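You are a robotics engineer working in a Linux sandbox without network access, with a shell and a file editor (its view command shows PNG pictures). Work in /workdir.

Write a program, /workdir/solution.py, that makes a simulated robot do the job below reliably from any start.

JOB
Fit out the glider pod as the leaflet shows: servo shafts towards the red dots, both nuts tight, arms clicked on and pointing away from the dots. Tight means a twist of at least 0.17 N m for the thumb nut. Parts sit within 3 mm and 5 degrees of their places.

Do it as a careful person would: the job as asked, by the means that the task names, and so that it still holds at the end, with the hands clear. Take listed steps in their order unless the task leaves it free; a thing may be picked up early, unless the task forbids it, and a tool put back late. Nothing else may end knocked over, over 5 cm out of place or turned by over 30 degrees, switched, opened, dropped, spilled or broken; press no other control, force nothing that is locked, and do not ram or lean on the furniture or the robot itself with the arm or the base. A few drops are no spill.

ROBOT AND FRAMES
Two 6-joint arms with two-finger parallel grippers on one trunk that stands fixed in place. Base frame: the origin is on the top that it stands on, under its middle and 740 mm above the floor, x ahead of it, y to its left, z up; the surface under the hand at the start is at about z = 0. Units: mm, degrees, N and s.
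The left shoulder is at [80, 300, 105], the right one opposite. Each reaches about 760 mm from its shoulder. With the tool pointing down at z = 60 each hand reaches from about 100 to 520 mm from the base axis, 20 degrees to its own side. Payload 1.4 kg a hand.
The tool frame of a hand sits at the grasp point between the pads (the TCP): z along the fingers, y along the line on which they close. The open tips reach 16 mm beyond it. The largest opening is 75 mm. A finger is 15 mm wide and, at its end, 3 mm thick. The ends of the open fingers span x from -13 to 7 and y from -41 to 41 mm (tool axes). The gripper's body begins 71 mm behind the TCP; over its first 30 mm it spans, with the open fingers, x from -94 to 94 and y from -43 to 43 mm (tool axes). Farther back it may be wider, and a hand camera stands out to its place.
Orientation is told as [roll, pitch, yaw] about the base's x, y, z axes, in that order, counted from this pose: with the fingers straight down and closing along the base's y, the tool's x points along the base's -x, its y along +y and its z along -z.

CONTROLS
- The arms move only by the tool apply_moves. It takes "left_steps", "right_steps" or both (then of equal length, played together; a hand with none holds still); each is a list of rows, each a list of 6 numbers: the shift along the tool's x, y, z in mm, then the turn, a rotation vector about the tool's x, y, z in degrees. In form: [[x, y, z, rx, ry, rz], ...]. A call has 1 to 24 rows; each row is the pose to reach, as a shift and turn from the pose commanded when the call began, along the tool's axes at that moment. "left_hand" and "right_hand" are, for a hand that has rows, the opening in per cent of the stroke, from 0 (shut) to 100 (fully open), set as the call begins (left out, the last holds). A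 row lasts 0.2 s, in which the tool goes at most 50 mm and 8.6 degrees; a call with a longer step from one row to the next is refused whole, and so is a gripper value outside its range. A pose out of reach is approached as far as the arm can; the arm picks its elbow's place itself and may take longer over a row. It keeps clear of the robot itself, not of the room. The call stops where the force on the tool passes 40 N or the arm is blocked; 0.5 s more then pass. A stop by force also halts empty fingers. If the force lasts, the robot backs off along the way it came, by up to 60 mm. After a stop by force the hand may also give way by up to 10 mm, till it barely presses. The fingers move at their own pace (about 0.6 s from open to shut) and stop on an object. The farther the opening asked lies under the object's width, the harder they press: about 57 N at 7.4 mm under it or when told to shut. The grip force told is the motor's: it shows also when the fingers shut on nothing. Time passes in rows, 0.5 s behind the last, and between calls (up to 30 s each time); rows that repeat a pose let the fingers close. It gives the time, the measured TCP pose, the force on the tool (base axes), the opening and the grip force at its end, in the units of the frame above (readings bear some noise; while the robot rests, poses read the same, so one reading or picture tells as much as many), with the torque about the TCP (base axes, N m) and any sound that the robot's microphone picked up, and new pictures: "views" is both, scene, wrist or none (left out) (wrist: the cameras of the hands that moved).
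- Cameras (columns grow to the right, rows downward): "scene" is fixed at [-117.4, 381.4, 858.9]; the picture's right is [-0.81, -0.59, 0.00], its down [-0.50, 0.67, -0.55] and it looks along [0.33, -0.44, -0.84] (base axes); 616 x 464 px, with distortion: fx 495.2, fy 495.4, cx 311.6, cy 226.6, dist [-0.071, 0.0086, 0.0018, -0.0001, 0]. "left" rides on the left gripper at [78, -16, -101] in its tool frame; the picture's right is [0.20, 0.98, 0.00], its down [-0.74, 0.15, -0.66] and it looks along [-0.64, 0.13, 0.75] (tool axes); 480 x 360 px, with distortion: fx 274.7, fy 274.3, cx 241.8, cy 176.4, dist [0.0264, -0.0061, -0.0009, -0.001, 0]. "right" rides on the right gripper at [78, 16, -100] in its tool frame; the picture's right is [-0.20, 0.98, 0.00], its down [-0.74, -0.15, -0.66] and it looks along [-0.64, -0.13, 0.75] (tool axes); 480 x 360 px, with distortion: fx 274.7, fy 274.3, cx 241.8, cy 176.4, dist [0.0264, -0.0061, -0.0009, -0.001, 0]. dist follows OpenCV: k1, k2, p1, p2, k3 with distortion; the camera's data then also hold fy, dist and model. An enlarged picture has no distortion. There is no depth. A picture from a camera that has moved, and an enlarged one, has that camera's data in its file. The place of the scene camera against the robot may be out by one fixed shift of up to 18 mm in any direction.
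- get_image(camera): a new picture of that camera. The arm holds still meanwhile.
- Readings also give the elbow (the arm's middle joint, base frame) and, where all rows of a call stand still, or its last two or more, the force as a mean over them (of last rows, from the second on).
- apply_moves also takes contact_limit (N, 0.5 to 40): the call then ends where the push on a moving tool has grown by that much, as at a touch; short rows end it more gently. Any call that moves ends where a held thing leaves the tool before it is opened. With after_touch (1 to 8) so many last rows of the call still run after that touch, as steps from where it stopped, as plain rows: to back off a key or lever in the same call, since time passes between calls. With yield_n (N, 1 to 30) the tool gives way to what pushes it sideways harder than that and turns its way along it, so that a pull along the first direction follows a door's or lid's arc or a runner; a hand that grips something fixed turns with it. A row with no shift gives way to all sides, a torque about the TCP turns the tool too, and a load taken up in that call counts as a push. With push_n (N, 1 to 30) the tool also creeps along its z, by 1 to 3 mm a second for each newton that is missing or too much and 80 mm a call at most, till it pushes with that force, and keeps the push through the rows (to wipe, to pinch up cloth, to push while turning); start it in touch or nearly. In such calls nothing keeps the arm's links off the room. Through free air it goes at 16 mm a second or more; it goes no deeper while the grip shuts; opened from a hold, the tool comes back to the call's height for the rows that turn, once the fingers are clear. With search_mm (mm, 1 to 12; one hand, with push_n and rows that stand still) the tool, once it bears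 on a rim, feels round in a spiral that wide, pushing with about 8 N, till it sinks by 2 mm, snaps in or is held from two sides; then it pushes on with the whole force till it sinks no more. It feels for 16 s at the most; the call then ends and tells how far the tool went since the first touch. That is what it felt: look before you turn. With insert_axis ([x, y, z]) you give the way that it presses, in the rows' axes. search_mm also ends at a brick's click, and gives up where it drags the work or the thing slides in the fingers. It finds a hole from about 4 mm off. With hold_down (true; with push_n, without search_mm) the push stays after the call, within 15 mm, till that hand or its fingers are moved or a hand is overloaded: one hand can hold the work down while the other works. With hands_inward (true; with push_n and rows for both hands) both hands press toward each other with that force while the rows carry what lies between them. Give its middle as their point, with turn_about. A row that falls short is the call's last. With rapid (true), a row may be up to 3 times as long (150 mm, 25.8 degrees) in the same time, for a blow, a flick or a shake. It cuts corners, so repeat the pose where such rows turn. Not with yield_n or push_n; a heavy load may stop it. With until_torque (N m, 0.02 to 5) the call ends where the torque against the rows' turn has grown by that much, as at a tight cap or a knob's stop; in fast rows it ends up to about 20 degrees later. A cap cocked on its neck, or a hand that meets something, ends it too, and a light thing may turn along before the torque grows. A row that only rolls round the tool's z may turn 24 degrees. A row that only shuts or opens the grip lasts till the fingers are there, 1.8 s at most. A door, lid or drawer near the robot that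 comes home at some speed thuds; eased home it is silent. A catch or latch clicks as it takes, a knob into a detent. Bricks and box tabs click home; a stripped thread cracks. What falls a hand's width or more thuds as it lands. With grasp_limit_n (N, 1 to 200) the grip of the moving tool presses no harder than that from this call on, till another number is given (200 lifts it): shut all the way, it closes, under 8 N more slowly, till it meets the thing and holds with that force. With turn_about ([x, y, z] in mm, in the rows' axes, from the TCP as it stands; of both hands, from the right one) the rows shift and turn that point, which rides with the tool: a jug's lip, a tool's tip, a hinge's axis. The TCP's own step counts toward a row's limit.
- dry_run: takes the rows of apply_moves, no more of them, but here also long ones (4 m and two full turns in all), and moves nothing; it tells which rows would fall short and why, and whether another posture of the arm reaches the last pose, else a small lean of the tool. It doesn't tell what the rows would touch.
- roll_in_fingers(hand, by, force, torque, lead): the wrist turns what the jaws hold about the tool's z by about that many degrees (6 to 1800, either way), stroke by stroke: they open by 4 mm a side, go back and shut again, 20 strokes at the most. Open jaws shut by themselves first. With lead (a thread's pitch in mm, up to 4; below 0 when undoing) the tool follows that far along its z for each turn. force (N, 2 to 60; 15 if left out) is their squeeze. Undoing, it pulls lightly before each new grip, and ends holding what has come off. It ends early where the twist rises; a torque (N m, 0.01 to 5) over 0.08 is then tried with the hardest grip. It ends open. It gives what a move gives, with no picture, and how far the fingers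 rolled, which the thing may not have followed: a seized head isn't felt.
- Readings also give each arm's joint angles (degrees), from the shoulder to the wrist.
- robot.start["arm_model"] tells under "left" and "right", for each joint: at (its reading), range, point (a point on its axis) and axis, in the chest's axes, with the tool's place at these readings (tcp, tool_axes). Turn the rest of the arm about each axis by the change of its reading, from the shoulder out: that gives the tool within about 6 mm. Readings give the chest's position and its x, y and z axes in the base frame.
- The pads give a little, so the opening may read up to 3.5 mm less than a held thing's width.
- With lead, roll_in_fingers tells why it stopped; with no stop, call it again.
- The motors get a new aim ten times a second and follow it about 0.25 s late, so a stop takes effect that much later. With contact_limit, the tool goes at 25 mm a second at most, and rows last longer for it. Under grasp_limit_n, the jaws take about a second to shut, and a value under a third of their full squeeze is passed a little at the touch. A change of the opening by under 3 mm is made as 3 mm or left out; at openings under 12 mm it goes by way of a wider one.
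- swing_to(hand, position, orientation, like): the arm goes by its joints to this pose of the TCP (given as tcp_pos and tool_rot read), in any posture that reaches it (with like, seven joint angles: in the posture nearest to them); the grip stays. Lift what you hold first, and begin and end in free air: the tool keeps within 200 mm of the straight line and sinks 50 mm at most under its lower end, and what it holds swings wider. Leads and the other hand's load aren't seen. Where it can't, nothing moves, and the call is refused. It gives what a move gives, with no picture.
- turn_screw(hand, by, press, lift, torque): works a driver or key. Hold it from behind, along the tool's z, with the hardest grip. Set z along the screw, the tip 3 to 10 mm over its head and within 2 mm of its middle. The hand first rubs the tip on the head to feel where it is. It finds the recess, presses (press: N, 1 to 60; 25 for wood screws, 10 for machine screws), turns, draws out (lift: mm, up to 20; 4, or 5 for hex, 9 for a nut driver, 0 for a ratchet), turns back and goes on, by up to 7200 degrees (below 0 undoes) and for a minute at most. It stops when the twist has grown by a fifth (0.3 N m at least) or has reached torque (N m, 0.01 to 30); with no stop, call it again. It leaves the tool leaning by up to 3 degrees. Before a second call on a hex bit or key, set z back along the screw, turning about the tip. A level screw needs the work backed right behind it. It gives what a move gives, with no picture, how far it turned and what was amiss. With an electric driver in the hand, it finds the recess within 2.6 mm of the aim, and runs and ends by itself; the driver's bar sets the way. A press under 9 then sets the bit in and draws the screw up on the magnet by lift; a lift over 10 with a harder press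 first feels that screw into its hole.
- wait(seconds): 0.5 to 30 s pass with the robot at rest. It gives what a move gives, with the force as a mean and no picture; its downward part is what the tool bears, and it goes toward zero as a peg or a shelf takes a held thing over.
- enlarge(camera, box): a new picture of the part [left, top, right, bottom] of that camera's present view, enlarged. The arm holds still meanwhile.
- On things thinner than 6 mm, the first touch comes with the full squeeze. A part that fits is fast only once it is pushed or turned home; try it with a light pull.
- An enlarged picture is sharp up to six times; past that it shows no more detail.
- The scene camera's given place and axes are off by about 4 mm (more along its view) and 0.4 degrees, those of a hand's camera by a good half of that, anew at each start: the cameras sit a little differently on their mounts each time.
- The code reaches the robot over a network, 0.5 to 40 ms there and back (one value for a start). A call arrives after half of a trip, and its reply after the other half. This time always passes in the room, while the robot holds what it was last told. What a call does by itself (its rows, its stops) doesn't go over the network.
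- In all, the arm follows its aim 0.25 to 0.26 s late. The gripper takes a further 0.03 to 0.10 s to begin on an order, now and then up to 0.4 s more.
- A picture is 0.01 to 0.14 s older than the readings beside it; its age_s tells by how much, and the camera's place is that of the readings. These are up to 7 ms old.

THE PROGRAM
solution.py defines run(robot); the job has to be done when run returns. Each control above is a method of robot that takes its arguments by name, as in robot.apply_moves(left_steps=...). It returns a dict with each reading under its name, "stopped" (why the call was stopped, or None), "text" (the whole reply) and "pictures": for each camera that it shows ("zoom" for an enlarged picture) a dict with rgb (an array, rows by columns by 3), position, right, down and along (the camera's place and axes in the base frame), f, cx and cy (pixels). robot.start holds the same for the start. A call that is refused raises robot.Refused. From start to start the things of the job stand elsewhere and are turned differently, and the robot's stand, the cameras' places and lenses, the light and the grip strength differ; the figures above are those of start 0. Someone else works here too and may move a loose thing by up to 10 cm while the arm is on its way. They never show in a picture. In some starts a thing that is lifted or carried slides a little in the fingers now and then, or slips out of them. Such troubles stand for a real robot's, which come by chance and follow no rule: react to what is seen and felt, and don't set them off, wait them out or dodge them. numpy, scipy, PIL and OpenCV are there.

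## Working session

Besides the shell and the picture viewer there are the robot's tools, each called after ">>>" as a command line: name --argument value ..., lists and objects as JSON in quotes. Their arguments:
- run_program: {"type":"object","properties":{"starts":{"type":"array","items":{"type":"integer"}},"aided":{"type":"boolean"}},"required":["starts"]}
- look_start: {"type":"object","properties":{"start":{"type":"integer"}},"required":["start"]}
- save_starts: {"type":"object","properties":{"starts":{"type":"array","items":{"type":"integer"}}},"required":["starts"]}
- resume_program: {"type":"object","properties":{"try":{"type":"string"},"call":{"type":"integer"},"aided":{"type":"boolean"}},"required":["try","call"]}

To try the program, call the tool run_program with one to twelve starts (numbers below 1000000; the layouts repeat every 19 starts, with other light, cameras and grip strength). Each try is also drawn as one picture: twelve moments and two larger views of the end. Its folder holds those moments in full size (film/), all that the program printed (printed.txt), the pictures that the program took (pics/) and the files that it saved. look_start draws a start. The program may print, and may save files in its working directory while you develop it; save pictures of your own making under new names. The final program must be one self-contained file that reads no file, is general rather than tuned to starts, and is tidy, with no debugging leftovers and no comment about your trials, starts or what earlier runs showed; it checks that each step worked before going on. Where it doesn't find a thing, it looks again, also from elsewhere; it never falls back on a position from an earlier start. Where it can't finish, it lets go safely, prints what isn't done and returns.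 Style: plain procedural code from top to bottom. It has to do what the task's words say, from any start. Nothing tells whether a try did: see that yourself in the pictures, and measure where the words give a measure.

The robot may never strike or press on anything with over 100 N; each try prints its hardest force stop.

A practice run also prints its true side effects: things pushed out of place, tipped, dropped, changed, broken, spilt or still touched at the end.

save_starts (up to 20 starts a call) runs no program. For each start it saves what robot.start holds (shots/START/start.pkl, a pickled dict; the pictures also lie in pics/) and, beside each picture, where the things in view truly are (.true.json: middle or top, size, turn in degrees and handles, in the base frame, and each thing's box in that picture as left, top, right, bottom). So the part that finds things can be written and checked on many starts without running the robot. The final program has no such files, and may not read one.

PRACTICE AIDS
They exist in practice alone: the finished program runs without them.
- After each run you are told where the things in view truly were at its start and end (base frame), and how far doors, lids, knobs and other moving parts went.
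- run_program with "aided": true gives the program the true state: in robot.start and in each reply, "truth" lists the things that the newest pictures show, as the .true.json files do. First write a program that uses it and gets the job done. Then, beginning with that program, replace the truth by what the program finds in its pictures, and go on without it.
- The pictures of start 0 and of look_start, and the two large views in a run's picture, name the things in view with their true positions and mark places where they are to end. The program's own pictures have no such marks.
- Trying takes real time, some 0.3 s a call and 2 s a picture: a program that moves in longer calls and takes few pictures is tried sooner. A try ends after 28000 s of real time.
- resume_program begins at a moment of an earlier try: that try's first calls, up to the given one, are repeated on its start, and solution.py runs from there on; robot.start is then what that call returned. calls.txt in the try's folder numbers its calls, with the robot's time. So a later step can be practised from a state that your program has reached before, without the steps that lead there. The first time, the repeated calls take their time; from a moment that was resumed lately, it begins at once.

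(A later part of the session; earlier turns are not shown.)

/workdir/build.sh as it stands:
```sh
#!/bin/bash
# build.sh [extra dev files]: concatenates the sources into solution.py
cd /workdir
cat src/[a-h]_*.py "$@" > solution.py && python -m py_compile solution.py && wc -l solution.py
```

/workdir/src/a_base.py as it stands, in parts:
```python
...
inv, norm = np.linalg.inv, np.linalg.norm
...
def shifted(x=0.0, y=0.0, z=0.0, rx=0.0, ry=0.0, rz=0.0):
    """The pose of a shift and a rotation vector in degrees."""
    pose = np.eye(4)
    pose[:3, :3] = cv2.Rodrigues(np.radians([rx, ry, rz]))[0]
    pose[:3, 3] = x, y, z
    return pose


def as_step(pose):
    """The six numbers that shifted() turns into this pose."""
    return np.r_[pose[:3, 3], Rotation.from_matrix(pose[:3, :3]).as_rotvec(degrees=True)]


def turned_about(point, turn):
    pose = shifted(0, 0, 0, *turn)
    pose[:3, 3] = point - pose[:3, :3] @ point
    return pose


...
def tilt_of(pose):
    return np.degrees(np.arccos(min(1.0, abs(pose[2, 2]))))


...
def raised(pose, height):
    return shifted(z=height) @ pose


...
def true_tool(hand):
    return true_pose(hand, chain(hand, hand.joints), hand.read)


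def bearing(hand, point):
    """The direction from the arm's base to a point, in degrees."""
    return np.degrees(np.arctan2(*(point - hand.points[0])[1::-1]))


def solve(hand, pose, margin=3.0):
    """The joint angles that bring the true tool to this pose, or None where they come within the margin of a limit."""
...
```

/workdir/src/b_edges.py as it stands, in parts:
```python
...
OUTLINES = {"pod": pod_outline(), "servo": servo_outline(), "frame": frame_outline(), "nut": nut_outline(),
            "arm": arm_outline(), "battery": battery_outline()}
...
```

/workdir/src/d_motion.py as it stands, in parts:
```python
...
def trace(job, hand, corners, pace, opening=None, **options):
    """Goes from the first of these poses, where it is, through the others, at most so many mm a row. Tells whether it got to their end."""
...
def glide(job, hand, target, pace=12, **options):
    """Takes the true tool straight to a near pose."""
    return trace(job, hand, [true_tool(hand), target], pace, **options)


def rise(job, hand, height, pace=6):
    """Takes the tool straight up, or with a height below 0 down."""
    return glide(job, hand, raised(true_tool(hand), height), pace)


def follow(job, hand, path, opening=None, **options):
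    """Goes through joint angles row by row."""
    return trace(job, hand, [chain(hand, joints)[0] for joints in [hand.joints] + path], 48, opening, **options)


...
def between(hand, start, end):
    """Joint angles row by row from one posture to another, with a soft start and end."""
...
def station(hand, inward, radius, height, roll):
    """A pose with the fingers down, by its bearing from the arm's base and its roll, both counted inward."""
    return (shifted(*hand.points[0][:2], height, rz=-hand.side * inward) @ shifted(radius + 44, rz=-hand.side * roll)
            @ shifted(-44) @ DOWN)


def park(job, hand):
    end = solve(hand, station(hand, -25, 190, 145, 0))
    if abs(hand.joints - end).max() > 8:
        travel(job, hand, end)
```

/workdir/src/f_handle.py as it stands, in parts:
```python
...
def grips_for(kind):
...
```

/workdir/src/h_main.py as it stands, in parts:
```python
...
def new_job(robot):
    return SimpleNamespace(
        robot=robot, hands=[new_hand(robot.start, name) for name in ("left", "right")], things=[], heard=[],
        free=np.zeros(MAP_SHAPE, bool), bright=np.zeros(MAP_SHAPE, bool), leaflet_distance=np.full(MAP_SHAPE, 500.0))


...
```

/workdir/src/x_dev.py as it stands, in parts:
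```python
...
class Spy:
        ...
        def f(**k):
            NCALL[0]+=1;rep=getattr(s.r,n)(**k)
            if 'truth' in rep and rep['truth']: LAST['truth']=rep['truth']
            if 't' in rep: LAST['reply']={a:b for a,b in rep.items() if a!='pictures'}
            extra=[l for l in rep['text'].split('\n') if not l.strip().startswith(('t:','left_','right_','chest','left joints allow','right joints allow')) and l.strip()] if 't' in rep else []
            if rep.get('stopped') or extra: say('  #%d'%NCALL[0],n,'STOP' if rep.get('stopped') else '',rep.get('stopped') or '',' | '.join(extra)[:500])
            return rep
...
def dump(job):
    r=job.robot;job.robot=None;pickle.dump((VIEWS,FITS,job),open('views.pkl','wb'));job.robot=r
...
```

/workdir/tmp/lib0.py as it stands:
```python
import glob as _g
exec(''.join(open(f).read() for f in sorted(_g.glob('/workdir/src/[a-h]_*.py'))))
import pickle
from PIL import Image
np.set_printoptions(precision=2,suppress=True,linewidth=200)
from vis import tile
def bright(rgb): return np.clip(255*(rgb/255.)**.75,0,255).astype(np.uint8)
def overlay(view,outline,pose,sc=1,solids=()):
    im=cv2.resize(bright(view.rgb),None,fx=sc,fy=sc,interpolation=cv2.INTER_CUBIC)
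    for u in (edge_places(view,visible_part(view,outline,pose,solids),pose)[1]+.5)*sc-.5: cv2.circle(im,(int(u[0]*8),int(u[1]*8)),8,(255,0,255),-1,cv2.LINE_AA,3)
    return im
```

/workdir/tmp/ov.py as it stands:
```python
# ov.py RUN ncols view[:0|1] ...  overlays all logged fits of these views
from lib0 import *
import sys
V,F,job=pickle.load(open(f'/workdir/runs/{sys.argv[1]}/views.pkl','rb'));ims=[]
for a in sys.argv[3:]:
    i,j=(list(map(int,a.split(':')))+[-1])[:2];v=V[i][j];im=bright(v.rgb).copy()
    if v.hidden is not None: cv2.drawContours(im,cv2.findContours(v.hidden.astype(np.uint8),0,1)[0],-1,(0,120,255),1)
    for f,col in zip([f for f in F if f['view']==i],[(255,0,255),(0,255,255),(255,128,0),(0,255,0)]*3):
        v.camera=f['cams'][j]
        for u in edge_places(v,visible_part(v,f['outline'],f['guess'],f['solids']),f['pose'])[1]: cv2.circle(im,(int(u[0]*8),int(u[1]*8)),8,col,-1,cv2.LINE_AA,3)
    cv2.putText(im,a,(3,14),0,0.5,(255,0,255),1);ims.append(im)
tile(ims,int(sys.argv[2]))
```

View /workdir/tmp/a.png

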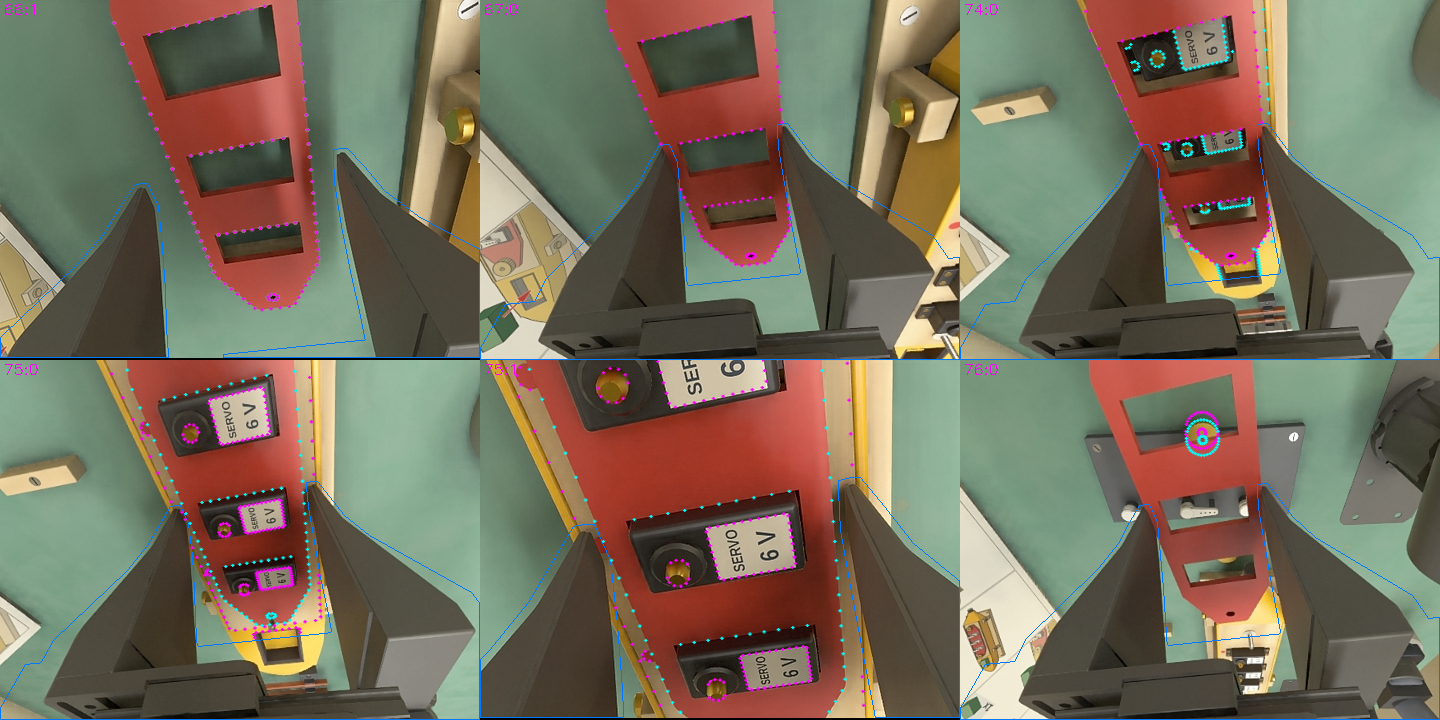

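```bash
cd /workdir && cat runs/020_start107/log.txt | grep -v twist | grep -n -E 'in_place [TF]|WAY' | cut -c1-150 | head -12; awk '/#283 lined/{f=1} f' runs/020_start107/log.txt | cut -c1-150 | head -40
```

```text
7:WAY #118 servo left 20 0 True [440.72 182.18   1.1 ] -3.24
27:  in_place True [ 0.61  0.04  0.13  0.1  -0.59  0.28]
29:WAY #153 servo left 20 0 True [468.64 304.1    2.39] -47.33
55:  in_place True [ 0.72  0.05  0.18  0.3  -0.63  0.28]
57:WAY #200 servo left 20 -12 True [104.1   22.83   1.4 ] 23.64
80:  in_place True [ 0.33 -0.32  0.12  0.13 -0.32  0.01]
82:WAY #239 frame left 56 0 True [419.42  -2.15  16.83] 91.63
170:WAY #377 frame left 56 0 True [419.04  -4.61  19.19] 91.37
229:  in_place True [-0.5  -0.79  0.34  0.18 -0.13  0.06]
231:WAY #428 nut left 24 0 True [ 157.59 -137.53   -2.31] 71.22
241:WAY #436 nut right 24 0 True [ 508.93 -162.51   -2.07] 39.58
282:WAY #473 nut right 24 0 True [ 507.   -163.21   -0.45] 39.47
  #283 lined True [ 0.67  0.16 -1.54  0.01 -0.15  0.12] F [ 0.2  0.3 -1.4] M [ 0.01  0.   -0.01] w 55.00 60.60 t 304.90
  #285 push 10  [-0.29 -1.27  3.17 -0.5   0.22  0.23] F [ 2.1 -2.6 10.8] M [0.06 0.2  0.02] w 55.00 59.80 t 309.50
  #286 apply_moves   the left tool went since the first touch: [-0.2, 0.1, 0.3]
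  #286 push 10 {'search_mm': 3} [ 0.06 -1.26  3.02 -1.13  0.47  0.55] F [-1.8  0.6  9.4] M [ 0.1   0.26 -0.07] w 55.00 60.00 t 326.30
    v71 find_held sh 0.85 134 [-0.05 -0.06  0.18  0.25 -0.14  0.05]
    v71 relocate sh 0.63 146 [ 0.42 -0.48  0.02  0.46 -0.14 -0.14]
    v72 find_held sh 0.85 134 [-0.06  0.01  0.08 -0.1  -0.02  0.02]
    v72 relocate sh 0.74 99 [ 0.14  1.16  0.7  -0.38  0.51 -0.21]
    v73 find_held sh 0.84 133 [ 0.07  0.02 -0.16  0.    0.15 -0.04]
    v73 relocate sh 0.71 94 [-0.55 -0.67  0.03 -0.2  -0.05  0.47]
    v74 find_held sh 0.86 136 [ 0.01  0.    0.01 -0.04 -0.   -0.01]
    v74 relocate sh 0.76 141 [ 0.18  0.55 -0.65  0.13 -0.65 -0.2 ]
    v75 find_held sh 0.85 134 [-0.02  0.   -0.01 -0.    0.03 -0.02]
    v75 relocate sh 0.70 157 [ 0.15 -0.03 -0.01 -0.04  0.14  0.04]
    v76 find_held sh 0.84 132 [-0.   -0.    0.01 -0.06 -0.03  0.  ]
    v76 relocate sh 0.70 156 [-0.   -0.   -0.05 -0.02  0.03 -0.  ]
    v77 find_held sh 0.84 132 [ 0.02 -0.   -0.02  0.02  0.06  0.02]
    v77 relocate sh 0.72 154 [-0.02 -0.09  0.01 -0.08 -0.05 -0.06]
  #320 lined True [ 0.68  0.41 -0.45  0.11  0.    0.12] F [ 1.  -0.9 -0.8] M [ 0.    0.02 -0.02] w 55.00 59.40 t 348.80
  #322 push 10  [-1.03 -0.59  5.29 -0.19  0.29  0.13] F [ 1.2 -1.9 10.8] M [0.11 0.41 0.02] w 55.00 60.00 t 353.40
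  #323 apply_moves   the left tool went since the first touch: [0.0, -0.1, -2.0]
  #323 push 10 {'search_mm': 3} [-1.43 -0.43  2.82 -0.39 -0.03 -0.18] F [-2.4  1.6  9.9] M [0.02 0.13 0.12] w 55.00 60.10 t 370.10
    v78 find_held sh 0.85 135 [-0.07  0.    0.16  0.09 -0.27  0.04]
    v78 relocate sh 0.26 49 [-1.64 -1.33 -0.36 -0.18  0.13 -0.41]
    v79 find_held sh 0.88 138 [ 0.11 -0.04 -0.17  0.14  0.16  0.05]
    v79 relocate sh 0.90 204 [ 0.57 -0.22  0.12  0.39  0.03 -0.09]
    v80 find_held sh 0.87 138 [-0.01 -0.02  0.04 -0.02  0.05  0.  ]
    v80 relocate sh 0.74 170 [ 0.52  2.03  0.04 -0.33  0.16 -0.07]
    v81 find_held sh 0.88 139 [-0.    0.01 -0.02 -0.07 -0.03 -0.01]
    v81 relocate sh 0.68 154 [ 0.47  0.89  0.45 -0.22  0.13 -0.07]
    v82 find_held sh 0.87 138 [-0.02 -0.01  0.06  0.07  0.01  0.01]
    v82 relocate sh 0.67 160 [ 0.68  0.79  0.24 -0.12  0.1  -0.06]
    v83 find_held sh 0.88 139 [-0.01  0.01  0.02 -0.03 -0.03 -0.  ]
    v83 relocate sh 0.65 159 [ 0.86  0.88  0.58 -0.1   0.11 -0.04]
    v84 find_held sh 0.87 138 [-0.01 -0.01 -0.01  0.03  0.01  0.01]
    v84 relocate sh 0.67 164 [ 0.72  0.92  0.47 -0.23  0.18 -0.07]
  #357 lined True [ 2.54 17.38  8.65  3.8  -0.08 -0.05] F [-17.3  -2.   20.5] M [ 0.   -0.05 -0.04] w 55.00 59.70 t 393.90
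  #358 apply_moves STOP stopped in row 13 (left hand): the force on the tool passed its limit at 41 N (the readings are from after the stop); the comm
  #359 apply_moves   stops so far: 1, the hardest at 41 N
  #359 push 10  [-0.02 18.49 22.37  4.17  0.22  0.16] F [ 1.  -3.2  9.6] M [ 0.1 -0.1  0. ] w 55.00 60.20 t 399.10
```

```bash
cd /workdir/tmp && OMP_NUM_THREADS=1 python ov.py 020_start107 3 70:0 77:0 77:1 78:0 79:0 84:0
```

```text
(no output)
```

View /workdir/tmp/a.png

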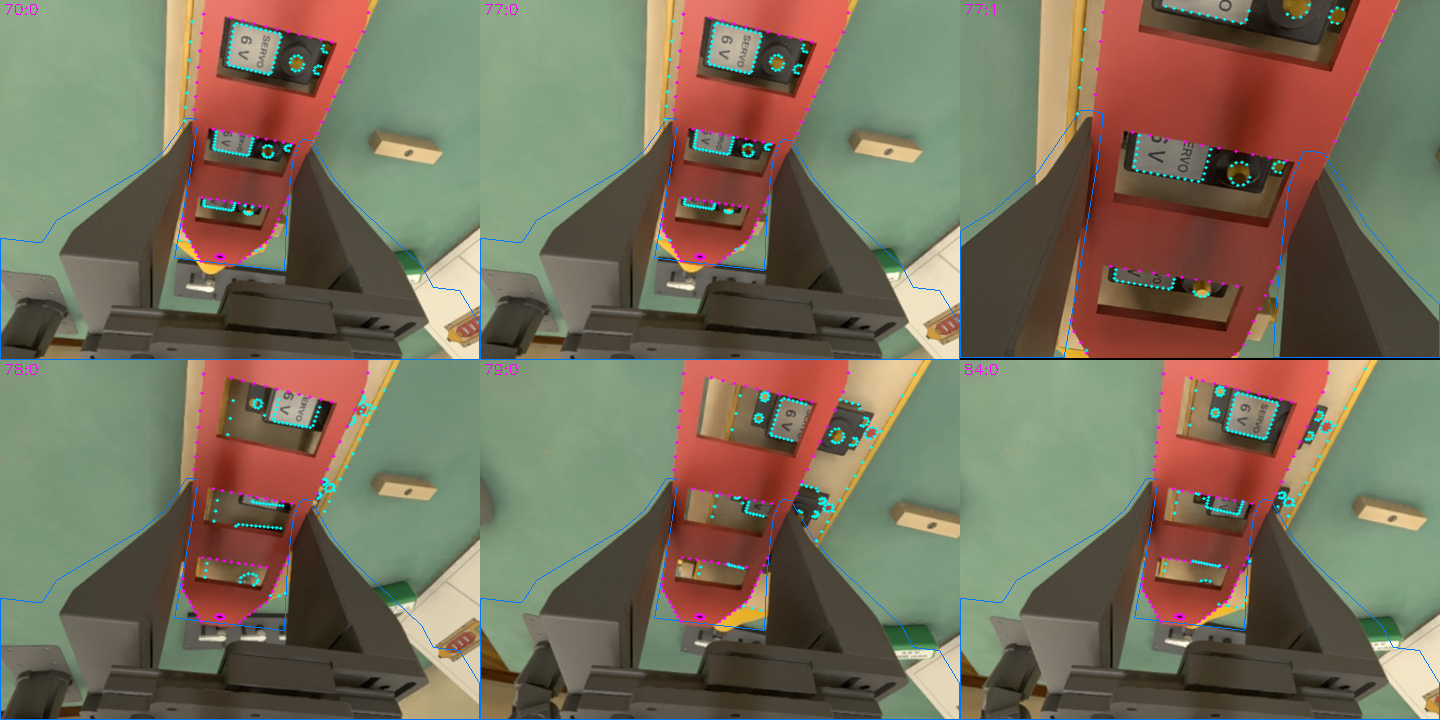

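```bash
cd /workdir/tmp && cat > t_inh.py <<'E'
from lib0 import *
import sys,re
for n in range(100,112):
    V,F,job=pickle.load(open(f'/workdir/runs/020_start{n}/views.pkl','rb'))
    fs=[f for f in F if f['who']=='find_held' and len(f['outline'])==len(OUTLINES['frame'])]
    if not fs: print(n,'none');continue
    ih=shifted(z=10)@inv(fs[min(5,len(fs)-1)]['pivot'])
    L=open(f'/workdir/runs/020_start{n}/log.txt').read();L=L[L.index(' frame '):]
    print(n,ih[:3,3],tilt_of(ih).round(2),[(a,b.split()[2]) for a,b in re.findall(r'(push 10 .*?|enter \w+) ?\[(.*?)\]',L)[:3]],re.findall(r'in_place \w+ \[(.*?)\]',L)[:1])
E
OMP_NUM_THREADS=1 python t_inh.py
```

```text
100 [ 0.25 -0.02 13.53] 0.26 [('enter True', '0.79'), ('enter False', '16.04'), ('enter False', '19.5')] ['-0.3   0.23  0.4   0.04 -0.08  0.  ']
101 [-0.41 -0.02 10.4 ] 0.84 [('push 10 ', '3.2'), ("push 10 {'search_mm': 3}", '2.95'), ('push 10 ', '3.05')] [' 0.35  0.2   0.43 -0.35  0.15 -0.27']
102 [ 0.91  0.01 13.84] 0.24 [('push 10 ', '-0.42'), ('enter True', '0.28'), ('enter True', '4.87')] ['-0.55 -0.11  0.62  0.21  0.05 -0.15']
103 [ 1.43 -0.02 14.64] 0.26 [('enter True', '0.2'), ('enter True', '4.59'), ('enter False', '14.32')] [' 0.96 -0.13 -0.05  0.24  0.01  0.18']
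104 [ 1.99  0.04 13.6 ] 0.46 [('push 10 ', '7.85'), ("push 10 {'search_mm': 3}", '1.09'), ('enter True', '0.8')] ['-0.24  0.67  0.02  0.15 -0.07 -0.07']
105 [ 0.82 -0.04 14.23] 0.38 [('enter True', '-0.33'), ('enter False', '16.18'), ('enter False', '15.73')] ['-0.55 -0.24 -0.02  0.26  0.04 -0.11']
106 [ 0.24  0.03 14.05] 0.23 [('enter True', '0.45'), ('enter False', '17.69'), ('enter False', '16.37')] [' 0.2   0.23  0.25  0.31  0.09 -0.2 ']
107 [-0.36 -0.    9.42] 1.04 [('push 10 ', '3.17'), ("push 10 {'search_mm': 3}", '3.02'), ('push 10 ', '5.29')] ['-0.5  -0.79  0.34  0.18 -0.13  0.06']
108 [ 0.35  0.   11.62] 0.57 [('push 10 ', '1.81'), ("push 10 {'search_mm': 3}", '1.21'), ('push 10 ', '0.41')] [' 1.63 -0.56  1.86 -0.26 -0.51 -0.23']
109 [-0.04 -0.01 13.47] 0.1 [('enter True', '1.33')] [' 0.19  0.57  1.31  0.27  0.26 -0.18']
110 [ 0.33 -0.03 12.47] 0.31 [('enter True', '1.55')] ['-0.02  0.23  0.4  -0.14 -0.26 -0.33']
111 [-0.53 -0.03 12.86] 0.58 [('push 10 ', '1.03'), ('enter True', '0.93')] [' 0.45 -0.04  0.02  0.09  0.1  -0.37']
```

```bash
cd /workdir/tmp && cat > t_inh.py <<'E'
from lib0 import *
import sys,re
for n in range(100,112):
    V,F,job=pickle.load(open(f'/workdir/runs/020_start{n}/views.pkl','rb'))
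    out=[];last=None
    for f in F:
        if f['who']=='find_held' and last=='find_again':
            kind=[k for k in OUTLINES if len(OUTLINES[k])==len(f['outline'])][0]
            ih=shifted(z=10)@inv(f['pivot']);ih2=ih@inv(f['guess'])@f['pose']
            nominal=inv(grips_for(kind)[0].pose)[2,3]
            out.append('%s %.1f>%.1f'%(kind[0],ih[2,3]-nominal,ih2[2,3]-nominal))
        last=f['who']
    print(n,' | '.join(out[:8]))
E
OMP_NUM_THREADS=1 python t_inh.py;  awk '/WAY #239/{f=1} f' ../runs/020_start107/log.txt | cut -c1-150 | head -22
```

```text
100 s -0.1>-0.2 | s -1.4>-1.6 | s -1.4>-0.6 | f -0.5>-0.5 | n -1.7>-1.7 | n -0.9>-0.9 | n -1.1>-1.1 | n 0.6>0.6
101 s -0.4>-1.0 | s 0.9>1.1 | s -12.7>-13.2 | s 0.1>-0.5 | f -3.4>-3.6 | f -1.1>-3.8 | f 1.2>0.6 | n -0.3>-0.3
102 s -1.0>-0.7 | s -1.0>-1.5 | s -0.3>-0.6 | f -0.0>-0.2 | n -0.8>-0.8 | n -2.0>-2.0 | n -2.7>-2.7 | n -0.4>-0.4
103 s -2.3>-2.2 | s -2.0>-2.0 | s -2.4>-2.6 | f 0.5>0.6 | n -0.5>-0.5 | n -0.1>-0.1 | n -0.2>-0.2
104 s -1.1>-1.3 | s -1.0>-0.9 | s -1.2>-1.1 | s -1.4>-1.4 | f -0.3>-0.5 | n -2.8>-2.8 | n -2.1>-2.1 | n 0.7>0.7
105 s -2.0>-2.1 | s -0.4>0.1 | s -1.9>-1.9 | s 0.1>0.0 | f -0.6>0.2 | n -1.9>-1.9 | n -0.5>-0.5 | n -1.3>-1.3
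106 s -1.1>-1.6 | s -1.6>-2.0 | s -3.3>-3.2 | f -0.1>0.0 | n -0.8>-0.8 | n -0.3>-0.3 | n -0.5>-0.5 | n 0.4>0.4
107 s -0.9>-1.0 | s -0.2>0.2 | s 0.1>0.2 | f -4.1>-4.7 | f -2.0>-1.9 | n 0.0>0.0 | n 0.9>0.9 | n -1.3>-1.3
108 s -1.1>-1.4 | s -0.2>-0.5 | s 1.0>1.3 | f -2.1>-2.2 | f -0.6>0.1
109 s 0.4>0.7 | s -2.3>-2.6 | s -0.3>-0.6 | f -0.1>-0.6
110 s -1.4>-1.6 | s 0.9>0.7 | s -0.7>-1.0 | f -1.2>-1.5
111 s -4.8>-5.0 | s 1.3>1.8 | s -1.6>-2.0 | s -10.1>-10.1 | s 1.5>1.5 | f -1.3>-1.4
WAY #239 frame left 56 0 True [419.42  -2.15  16.83] 91.63
    v61 find_again sh 0.98 149 [-2.09  0.09  1.03  0.   -0.01 -0.21]
    v61 find_again sh 0.98 149 [-2.09  0.09  1.02  0.   -0.   -0.2 ]
    v61 find_again sh 0.98 159 [ 0.13 -0.04  0.19  0.   -0.01  0.02]
    v61 find_again sh 0.99 160 [ 0.13 -0.04  0.18  0.   -0.01  0.01]
    v62 find_again sh 0.99 190 [-0.15 -0.04 -0.64 -0.01 -0.03 -0.08]
    v62 find_again sh 0.99 190 [-0.15 -0.04 -0.64 -0.01 -0.03 -0.08]
    v62 find_again sh 0.99 210 [-0.02 -0.07 -0.06 -0.01 -0.03 -0.03]
    v62 find_again sh 0.99 209 [-0.01 -0.07 -0.05 -0.01 -0.03 -0.02]
    v62 find_again sh 0.99 209 [-0.01 -0.07 -0.05 -0.01 -0.03 -0.01]
    v63 find_held sh 0.88 139 [-0.14 -0.02 -0.59 -0.29 -0.25 -0.18]
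  #254 pick True  F [-0.1  0.3 -1.1] M [ 0.   -0.01 -0.01] w 55.00 60.20 t 286.60
    v64 find_held sh 0.87 138 [-0.04  0.01  0.14 -0.01 -0.07  0.02]
    v64 relocate sh 0.90 208 [-0.25 -0.14 -0.06 -0.2   0.04 -0.03]
    v65 find_held sh 0.88 137 [-0.04  0.01  0.02 -0.21 -0.02  0.06]
    v65 relocate sh 0.85 105 [ 0.26  0.36  0.22 -0.03  0.13 -0.13]
    v66 find_held sh 0.87 138 [ 0.04  0.01 -0.04  0.01  0.09 -0.08]
    v66 relocate sh 0.86 100 [ 0.14  0.08  0.19 -0.16 -0.06 -0.09]
    v67 find_held sh 0.85 135 [-0.01 -0.01 -0.02 -0.05 -0.    0.01]
    v67 relocate sh 0.87 145 [-0.17 -0.01  0.02  0.03  0.08  0.06]
    v68 find_held sh 0.87 137 [ 0.01  0.01 -0.04  0.05 -0.   -0.02]
    v68 relocate sh 0.91 179 [-0.6  -0.6  -0.26 -0.01  0.03  0.2 ]
```

```bash
cd /workdir && grep -h -E '^  #[0-9]+ (apply_moves|wait|get_image|enlarge)' runs/020_start1*/log.txt | sed -E 's/#[0-9]+ //; s/[0-9.-]+/N/g' | cut -c1-200 | sort | uniq -c | sort -rn | head -30; grep -n -E 'left the|slid|slip|heard|leant|thud' runs/020_start1*/log.txt | cut -c1-200 | head -20
```

```text
    167   apply_moves   stops so far: N, the hardest at N N
     95   wait   stops so far: N, the hardest at N N
     33   apply_moves   the right tool went since the first touch: [N, N, N]
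      9   apply_moves   the left tool went since the first touch: [N, N, N]
      9   apply_moves   right hand out of reach, approached as far as the arm can: row N (row N: joint N at its end (N is at the shoulder); short by N mm and N degrees)
      4   apply_moves STOP stopped in row N (right hand): the torque grew by the amount asked; the commanded pose is now the measured one stopped in row N (right hand): the torque grew by the amount asked; th
      2   apply_moves   the right upper arm leant on something, up to N N
      1   apply_moves STOP stopped in row N (right hand): the force on the tool passed its limit at N N (the readings are from after the stop); the commanded pose is now the measured one stops so far: N, the 
      1   apply_moves STOP stopped in row N (left hand): the torque grew by the amount asked; the commanded pose is now the measured one stopped in row N (left hand): the torque grew by the amount asked; the 
      1   apply_moves STOP stopped in row N (left hand): the force on the tool passed its limit at N N (the readings are from after the stop); the commanded pose is now the measured one stops so far: N, the h
      1   apply_moves   the left tool went since the first touch: [N, N, N] | stops so far: N, the hardest at N N
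runs/020_start109/log.txt:126:  #322 apply_moves   the right upper arm leant on something, up to 19 N
runs/020_start109/log.txt:127:  #323 apply_moves   the right upper arm leant on something, up to 27 N
```

```bash
cd /workdir && for n in 101 103 106 108 111; do echo == $n; grep -E 'WAY|pick False|enter False|in_place False|screw|STOP|survey' runs/020_start$n/log.txt | sed -E 's/ F \[.*\] w/ w/; s/stopped in row [0-9]+ //' | cut -c1-110 | tail -n +3 | head -19; done
```

```text
== 101
WAY #119 servo left 20 12 True [448.73  17.33   0.43] -33.92
WAY #158 servo left 20 -12 True [308.11 148.77   0.34] -108.58
WAY #201 servo left 54 0 False [512.2  314.48   0.5 ] 167.02
WAY #231 servo left 20 0 True [344.87 194.39   1.27] -110.04
WAY #273 frame left 56 0 True [360.19 -52.35  17.4 ] -91.63
  #398 enter False [ 1.27 -1.14 17.41  0.46  1.17 -0.01] w 54.80 59.00 t 466.90
WAY #409 frame left 56 0 True [359.15 -51.21  16.23] -91.52
  #522 enter False [ 1.38 -0.89 15.79 -0.23  1.09 -0.04] w 54.80 59.30 t 613.00
WAY #533 frame left 56 0 True [357.94 -54.71  17.2 ] -91.86
WAY #572 nut left 24 0 True [355.07  85.09   0.22] 165.43
  #687 apply_moves STOP (left hand): the torque grew by the amount asked; the commanded pose is now the measur
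  screw True
WAY #697 nut left 24 0 True [  45.1  -109.53    0.26] 52.11
== 103
WAY #118 servo right 20 0 True [ 490.8  -139.9     0.32] -59.01
WAY #157 servo left 20 0 True [362.15 101.5   -0.86] -156.15
WAY #198 servo left 20 12 True [451.49 201.14   0.52] -69.37
WAY #243 frame right 56 0 True [ 418.18 -162.01   17.86] 91.53
WAY #296 nut right 24 0 True [ 104.44 -121.52    0.4 ] 79.91
  #444 apply_moves STOP (right hand): the torque grew by the amount asked; the commanded pose is now the measu
  screw True
  in_place False [-0.02  0.04 -0.14 -0.01  0.   -0.  ]
WAY #458 nut right 24 0 True [ 218.86 -463.15   -1.88] 92.42
  #553 enter False [-6.11  3.97 14.32 -0.36  0.09  0.05] w 23.60 59.40 t 756.30
WAY #565 nut right 24 0 True [ 218.7  -463.58    1.09] 92.48
  #617 enter False [-0.4   2.01 19.03  0.16 -0.79 -0.08] w 23.60 58.90 t 827.10
WAY #629 nut right 24 0 True [ 213.84 -462.9     2.77] 92.41
== 106
WAY #118 servo left 20 0 True [471.1  141.75   2.09] 95.59
WAY #159 servo left 20 0 True [347.84 388.06   1.  ] -35.63
WAY #194 servo left 20 0 True [432.29 354.14   1.01] 88.03
WAY #243 frame left 56 0 True [417.13  27.98  17.14] 92.09
WAY #296 nut right 24 0 True [ 347.78 -170.3     2.68] 154.40
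  #322 enter False [ 0.62 -0.29 17.69 -0.34  0.03 -0.05] w 23.00 52.30 t 354.90
WAY #334 nut right 24 0 True [ 342.54 -169.03    9.01] 154.28
  #359 enter False [-0.29 -0.16 16.37 -0.43 -0.3  -0.24] w 23.00 52.40 t 393.30
WAY #371 nut right 24 0 True [ 340.57 -168.11    9.51] 154.28
  #396 enter False [-0.26 -0.11 19.64 -0.06 -0.14  0.19] w 23.00 52.80 t 432.10
WAY #408 nut right 24 0 True [ 339.79 -168.31   10.1 ] 154.34
  #532 apply_moves STOP (right hand): the torque grew by the amount asked; the commanded pose is now the measu
  screw True
  in_place False [-0.    0.    0.14 -0.   -0.    0.  ]
WAY #550 nut left 24 0 True [359.19   2.74  -2.1 ] 59.91
  #572 enter False [ 0.52  1.52 22.75  0.57  0.09  0.14] w 22.70 52.50 t 750.50
== 108
WAY #118 servo left 20 0 True [387.57 200.01   2.75] 73.35
WAY #163 servo left 20 0 True [325.31 298.89   0.99] 89.70
WAY #200 servo left 20 24 True [472.92  22.65   1.77] -68.27
WAY #241 frame right 56 0 True [406.74 -32.09  17.46] -91.80
  in_place False [ 1.63 -0.56  1.86 -0.26 -0.51 -0.23]
WAY #350 frame right 56 0 True [278.29  55.51  60.26] -92.06
WAY #484 nut right 24 0 True [ 325.02 -116.79   -1.91] 7.82
== 111
WAY #118 servo right 20 12 True [431.18  35.98   1.02] 81.09
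  #217 enter False [-2.65 -2.46 30.6   0.85  0.22  0.07] w 18.90 56.60 t 308.10
WAY #228 servo right 20 12 True [434.42  38.54   1.42] 81.14
WAY #267 servo left 20 12 True [378.18 198.95   0.7 ] -72.86
WAY #307 servo left 54 12 False [504.9  157.91   1.1 ] 65.83
WAY #333 servo left 20 0 True [389.87  89.28  -0.41] 57.55
WAY #374 frame right 56 0 True [ 408.82 -113.37   16.4 ] -91.01
  #410 apply_moves STOP (right hand): the force on the tool passed its limit at 40 N (the readings are from af
WAY #416 nut right 24 0 True [ 199.1  -379.02   -2.62] 101.41
  #426 pick False  w 54.80 53.70 t 514.10
WAY #426 nut right 24 0 True [ 462.59 -283.49   -3.53] 6.93
  #431 pick False  w 54.80 53.50 t 524.90
  survey left
  survey right
WAY #481 nut right 24 0 True [ 465.91 -283.47   -1.66] 10.08
```

```bash
cd /workdir && awk '/WAY #458/{f=1} f' runs/020_start103/log.txt | sed -E 's/ M \[.*\] w/ w/' | cut -c1-170 | grep -v 'find_held sh 0.[5-9]' | head -48
```

```text
WAY #458 nut right 24 0 True [ 218.86 -463.15   -1.88] 92.42
    v85 find_again sh 0.66 58 [-0.31  1.31  3.06  0.   -0.   -0.  ]
    v85 find_again sh 0.66 58 [-0.41  1.38  2.78  0.   -0.   -0.  ]
    v86 find_again sh 0.88 77 [ 0.1   0.75 -1.25 -0.   -0.    0.  ]
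    v86 find_again sh 0.88 77 [ 0.15  0.72 -1.18 -0.   -0.    0.  ]
  #474 pick True  F [-0.2  0.  -0.9] w 23.60 59.30 t 649.60
    v88 relocate sh 0.88 288 [-0.08 -0.14  0.06 -0.06  0.01 -0.03]
    v89 relocate sh 0.89 286 [ 0.22  0.37 -0.02 -0.07 -0.14 -0.1 ]
    v90 relocate sh 0.88 280 [ 0.03 -0.04 -0.   -0.01 -0.02  0.03]
  #488 lined True [-0.24  0.24  2.69  0.08 -0.22  0.09] F [-0.4  0.4  0.4] w 23.60 59.20 t 662.20
  #490 push 6  [-0.56  0.17 11.43  0.3   0.44  0.2 ] F [ 2.1 -0.8  9.2] w 23.60 59.00 t 666.40
  #491 apply_moves   the right tool went since the first touch: [0.3, 0.0, 0.0]
  #491 push 6 {'search_mm': 3} [ 0.09  1.61 11.08 -0.78 -0.14 -0.41] F [ 0.7  0.8 10.5] w 23.60 59.30 t 683.10
    v91 find_held sh 0.45 40 [-0.04 -0.09  0.   -0.01  0.    0.01]
    v91 relocate sh 0.88 278 [ 0.1  -0.32 -0.27  0.12  0.11 -0.01]
    v92 find_held sh 0.49 43 [ 0.04  0.04 -0.   -0.01  0.    0.02]
    v92 relocate sh 0.89 286 [-0.12  0.09  0.25 -0.11 -0.01  0.  ]
    v93 relocate sh 0.87 292 [ 0.08  0.18 -0.01 -0.   -0.07  0.01]
    v94 find_held sh 0.47 41 [ 0.02 -0.02 -0.    0.    0.   -0.04]
    v94 relocate sh 0.84 285 [-0.09 -0.75 -0.11  0.02  0.11  0.16]
    v95 find_held sh 0.44 39 [ 0.06 -0.06 -0.   -0.    0.    0.  ]
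    v95 relocate sh 0.85 288 [ 0.04 -0.27 -0.01 -0.01 -0.1  -0.01]
    v96 find_held sh 0.44 39 [ 0.02 -0.08  0.   -0.    0.   -0.02]
    v96 relocate sh 0.87 291 [-0.3   0.12  0.35 -0.04  0.06 -0.05]
  #519 lined True [-0.45 -0.57  0.17 -0.05  0.03  0.07] F [-1.2  0.3 -0.6] w 23.60 59.40 t 698.00
  #521 push 6  [-1.55 -0.12 11.71  0.01  0.21  0.08] F [3.  1.6 8.5] w 23.60 58.80 t 701.90
  #522 apply_moves   the right tool went since the first touch: [0.3, 0.1, 0.0]
  #522 push 6 {'search_mm': 3} [-1.46  0.36 11.34 -0.91 -0.3  -0.64] F [-0.7  1.3  7.5] w 23.60 59.20 t 718.60
    v97 relocate sh 0.88 274 [ 0.25  0.71 -0.37  0.13  0.05 -0.1 ]
    v98 relocate sh 0.89 285 [-0.15  0.01 -0.04 -0.01 -0.07  0.01]
    v99 relocate sh 0.86 294 [ 0.09 -0.24  0.03 -0.07  0.04  0.03]
    v100 find_held sh 0.47 41 [ 0.03 -0.03 -0.   -0.   -0.    0.01]
    v100 relocate sh 0.85 289 [-0.   -0.74  0.22 -0.05 -0.06  0.17]
    v101 find_held sh 0.48 42 [ 0.06  0.01 -0.    0.   -0.    0.  ]
    v101 relocate sh 0.87 280 [0.01 0.22 0.04 0.06 0.   0.04]
  #546 lined True [-0.42 -0.23 -1.13 -0.24 -0.37 -0.05] F [-0.1 -0.1 -2.1] w 23.60 59.00 t 731.80
  #548 push 6  [-2.61 -0.44 11.36 -0.08  0.1   0.15] F [3.  0.9 8.8] w 23.60 59.00 t 735.50
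  #549 apply_moves   the right tool went since the first touch: [0.3, 0.0, 0.0]
  #549 push 6 {'search_mm': 3} [-2.64  1.29 11.19 -0.83 -0.17 -0.45] F [-2.1 -0.3  6.4] w 23.60 59.40 t 752.20
  #553 enter False [-6.11  3.97 14.32 -0.36  0.09  0.05] F [-1.4 -1.4 -1.4] w 23.60 59.40 t 756.30
    v103 find_again sh 0.90 79 [ 0.51 -0.71  0.81 -0.   -0.    0.  ]
    v103 find_again sh 0.88 77 [ 0.53 -0.72  0.84 -0.   -0.    0.  ]
WAY #565 nut right 24 0 True [ 218.7  -463.58    1.09] 92.48
    v104 find_again sh 0.66 58 [ 0.01  2.88  1.2   0.   -0.   -0.  ]
    v104 find_again sh 0.65 57 [ 0.01  2.87  1.21  0.   -0.   -0.  ]
    v105 find_again sh 0.90 79 [ 0.18  1.46 -0.57 -0.   -0.    0.  ]
    v105 find_again sh 0.91 80 [ 0.19  1.45 -0.56 -0.   -0.    0.  ]
  #580 pick True  F [ 1.1  0.1 -0.8] w 23.60 59.10 t 782.70
```

```bash
cd /workdir && awk '/WAY #118/{f=1} f' runs/020_start111/log.txt | sed -E 's/ M \[.*\] w/ w/' | cut -c1-150 | grep -v '^    v' | head -24; awk '/WAY #374/{f=1} f' runs/020_start111/log.txt | sed -E 's/ M \[.*\] w/ w/' | cut -c1-150 | grep -v '^    v' | head -10; grep -h 'out of reach' runs/020*/log.txt | cut -c1-200 | head -9
```

```text
WAY #118 servo right 20 12 True [431.18  35.98   1.02] 81.09
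  #133 pick True  F [ 0.9  1.3 -1.1] w 19.10 57.20 t 191.40
  #146 lined True [-0.17  0.25  1.69 -0.26  0.24 -0.06] F [ 0.4 -0.4 -0.7] w 19.10 57.10 t 202.40
  #148 push 10  [-0.24  0.33  3.6  -0.37 -0.06  0.05] F [ 2.1  0.2 10.4] w 19.10 57.30 t 208.10
  #149 apply_moves   the right tool went since the first touch: [0.2, 0.2, 0.0]
  #149 push 10 {'search_mm': 3} [ 0.13 -0.41  2.88 -1.13  0.26  0.51] F [-1.6 -0.7 11.2] w 18.90 57.20 t 224.80
  #177 lined True [-0.04 -1.02 -1.62 -0.18  0.18 -0.1 ] F [ 0.5  0.  -1.7] w 18.90 56.70 t 241.40
  #179 push 10  [-0.62 -0.12  3.    0.19 -0.03 -0.03] F [-0.3  0.4 11.1] w 18.90 57.10 t 246.80
  #180 apply_moves   the right tool went since the first touch: [0.1, 0.4, -0.1]
  #180 push 10 {'search_mm': 3} [ 0.41 -0.64  2.42 -0.18  0.27 -0.21] F [-4.4 -4.2  9.9] w 18.90 57.40 t 263.60
  #208 lined True [-0.09  0.15 -0.46 -0.15  0.18  0.11] F [-0.1 -0.7 -1.5] w 18.90 57.10 t 280.10
  #210 push 10  [ 1.2   3.42 24.4   1.38 -0.99  0.44] F [-1.8 -2.5 12.6] w 18.90 57.20 t 285.60
  #211 apply_moves   the right tool went since the first touch: [-0.1, 0.8, 0.0]
  #211 push 10 {'search_mm': 3} [ 2.12  4.01 24.45  2.68 -1.85 -0.15] F [-1.8 -2.9  9.8] w 18.90 57.20 t 302.30
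  #217 enter False [-2.65 -2.46 30.6   0.85  0.22  0.07] F [-2.3 -1.6 -0.3] w 18.90 56.60 t 308.10
WAY #228 servo right 20 12 True [434.42  38.54   1.42] 81.14
  #247 pick True  F [-2.2 -2.6 -1.8] w 18.90 57.00 t 333.60
  #260 lined True [-0.27 -0.06  2.3   0.18 -0.12  0.03] F [1.1 0.4 0.1] w 18.90 57.60 t 344.40
  #262 enter True [ 0.11  0.59 -0.29  0.28 -0.29  0.36] F [-0.3 -0.5  1.5] w 18.90 56.80 t 348.80
  in_place True [ 0.69  0.15  0.27 -0.28 -0.65  0.2 ]
CK 267
WAY #267 servo left 20 12 True [378.18 198.95   0.7 ] -72.86
  #283 pick True  F [ 0.   0.5 -1. ] w 18.90 57.00 t 370.60
  #300 lined True [-0.54 -0.02 -0.09 -0.25 -0.01 -0.06] F [-0.2 -1.1  0.1] w 18.90 56.90 t 383.20
WAY #374 frame right 56 0 True [ 408.82 -113.37   16.4 ] -91.01
  #390 pick True  F [ 0.3  0.6 -0.8] w 54.80 56.90 t 469.10
  #408 lined True [ 0.4  -0.23  3.06  0.26  0.01  0.08] F [-0.7  0.8  0.1] w 54.80 56.60 t 488.40
  #410 apply_moves STOP stopped in row 4 (right hand): the force on the tool passed its limit at 40 N (the readings are from after the stop); the comm
  #410 push 10  [ 0.87  0.16  1.03  0.15 -0.29 -0.12] F [ 1.2  0.7 -0.3] w 54.80 56.90 t 492.60
  #411 apply_moves   stops so far: 1, the hardest at 40 N
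  #411 enter True [ 0.86  0.16  0.93  0.15 -0.29 -0.12] F [-0.3 -0.2  0. ] w 54.80 56.60 t 493.50
  #412 apply_moves   stops so far: 1, the hardest at 40 N
  #413 apply_moves   stops so far: 1, the hardest at 40 N
  #414 wait   stops so far: 1, the hardest at 40 N
  #410 apply_moves   right hand out of reach, approached as far as the arm can: row 4 (row 4: joint 4 at its end (1 is at the shoulder); short by 7.0 mm and 1.0 degrees)
  #414 apply_moves   right hand out of reach, approached as far as the arm can: row 1 (row 1: joint 4 at its end (1 is at the shoulder); short by 5.0 mm and 1.0 degrees)
  #418 apply_moves   right hand out of reach, approached as far as the arm can: row 1 (row 1: joint 4 at its end (1 is at the shoulder); short by 3.0 mm and 1.0 degrees)
  #422 apply_moves   right hand out of reach, approached as far as the arm can: row 1 (row 1: joint 4 at its end (1 is at the shoulder); short by 4.0 mm and 1.0 degrees)
  #426 apply_moves   right hand out of reach, approached as far as the arm can: row 1 (row 1: joint 4 at its end (1 is at the shoulder); short by 5.0 mm and 1.0 degrees)
  #430 apply_moves   right hand out of reach, approached as far as the arm can: row 1 (row 1: joint 4 at its end (1 is at the shoulder); short by 4.0 mm and 1.0 degrees)
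  #447 apply_moves   right hand out of reach, approached as far as the arm can: row 6 (row 6: joint 4 at its end (1 is at the shoulder); short by 7.0 mm and 1.0 degrees)
  #451 apply_moves   right hand out of reach, approached as far as the arm can: row 4 (row 4: joint 4 at its end (1 is at the shoulder); short by 9.0 mm and 0.0 degrees)
  #471 apply_moves   right hand out of reach, approached as far as the arm can: row 1 (row 1: joint 4 at its end (1 is at the shoulder); short by 4.0 mm and 1.0 degrees)
```

```bash
cd /workdir/tmp && OMP_NUM_THREADS=1 python ov.py 020_start103 3 84:1 86:1 87:1 90:1 96:1 101:1; grep -n -B2 -A3 'screw True' ../runs/020_start103/log.txt | cut -c1-150; awk '/WAY #296/{f=1} f' ../runs/020_start103/log.txt | grep -v '^    v' | head -6 | cut -c1-150
```

```text
171-    twist 3 0.33 22.90
172-    twist 3 0.34 22.90
173:  screw True
174-    v84 relocate sh 0.87 279 [ 0.49 -0.39  0.13 -0.08  0.09  0.35]
175-    v84 in_place sh 0.48 42 [-0.02  0.04 -0.14 -0.01  0.   -0.  ]
176-  in_place False [-0.02  0.04 -0.14 -0.01  0.   -0.  ]
WAY #296 nut right 24 0 True [ 104.44 -121.52    0.4 ] 79.91
  #311 pick True  F [-1.2  0.  -1.5] M [-0.01  0.01 -0.02] w 23.20 59.00 t 343.20
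  #336 lined True [ 0.19  0.03  0.15 -0.01 -0.24 -0.19] F [-0.6 -0.4 -1.9] M [ 0.   -0.01  0.02] w 23.20 58.90 t 357.50
  #338 push 6  [ 2.68  0.1  11.54  0.02 -0.63 -0.19] F [2.6 1.2 8. ] M [-0.03  0.19  0.01] w 23.20 58.90 t 361.40
  #339 apply_moves   the right tool went since the first touch: [0.3, -0.1, -0.2]
  #339 push 6 {'search_mm': 3} [ 2.97 -1.34 11.15  0.62  0.38 -0.49] F [-2.2  0.1  9. ] M [-0.09  0.19  0.02] w 22.90 59.10 t 378.10
```

View /workdir/tmp/a.png

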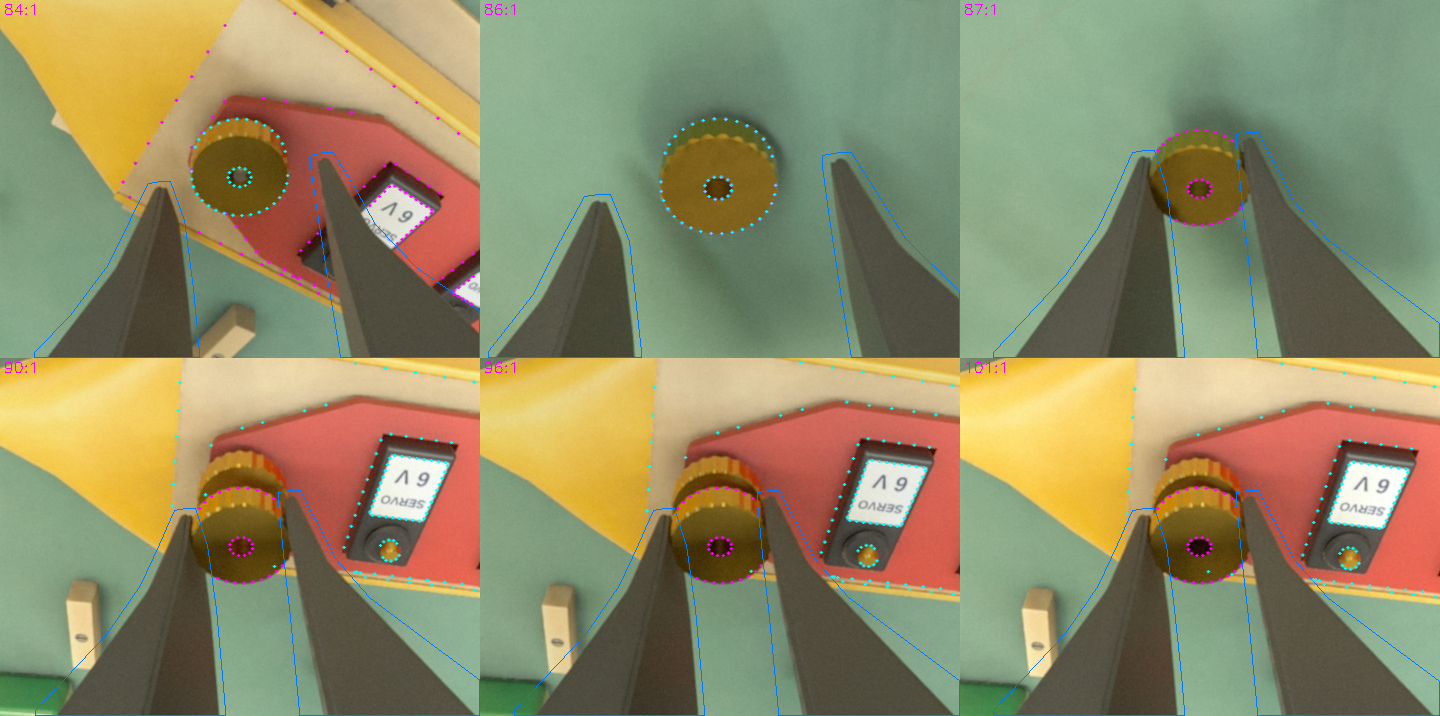

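```bash
cd /workdir && cat > src/x_pos.py <<'E'

def run(robot):
    job=new_job(Spy(robot));rng=np.random.default_rng(0);R=[]
    for hand in job.hands:
      for inward,radius,height,roll in ((70,300,85,-20),(45,230,85,40),(0,300,30,0)):
        T=station(hand,inward if inward<1 else inward-60,radius,height+15,roll)
        follow(job,hand,between(hand,hand.joints,solve(hand,raised(T,25),0)),opening=4)
        err=lambda z=0: np.r_[(true_tool(hand)-raised(T,z))[:3,3],as_step(inv(T)@true_tool(hand))[3:]]
        for trial in range(3):
          off=rng.normal(size=6)*[12,12,4,1,1,2]
          for S in 'ABCD':
            glide(job,hand,raised(T,22)@shifted(*off));E=[]
            if S=='A':
                for z in (8,4,2,0,0,0):
                    glide(job,hand,raised(T,z),8);E.append(err(z))
                    if z<4 and norm(E[-1][:2])<0.6 and abs(E[-1][3:]).max()<0.6: break
            if S=='C':
                for z in (10,7,4,2,0):
                    glide(job,hand,raised(T,z),8);E.append(err(z))
            if S in 'BD':
                az=bearing(hand,T[:3,3]);side=shifted(rz=az)
                d=shifted(*(side[:3,1]*(3 if S=='B' else 0)+(0,0,7)))@T
                if S=='B': d=turned_about(T[:3,3],side[:3,0]*0.8+(0,0,0.8))@d
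                for k in range(4):
                    trace(job,hand,[true_tool(hand),d,d,raised(T,2.5),T],8);E.append(err())
                    if k and norm(E[-1][:2])<0.5 and abs(E[-1][3:]).max()<0.6: break
            rise(job,hand,-4,2.5);E.append(err(-4))
            R.append((hand.name,inward,S,np.array(E)))
      park(job,hand)
    pickle.dump(R,open('R.pkl','wb'))
E
./build.sh src/x_dev.py src/x_pos.py
```

```text
1316 solution.py
```

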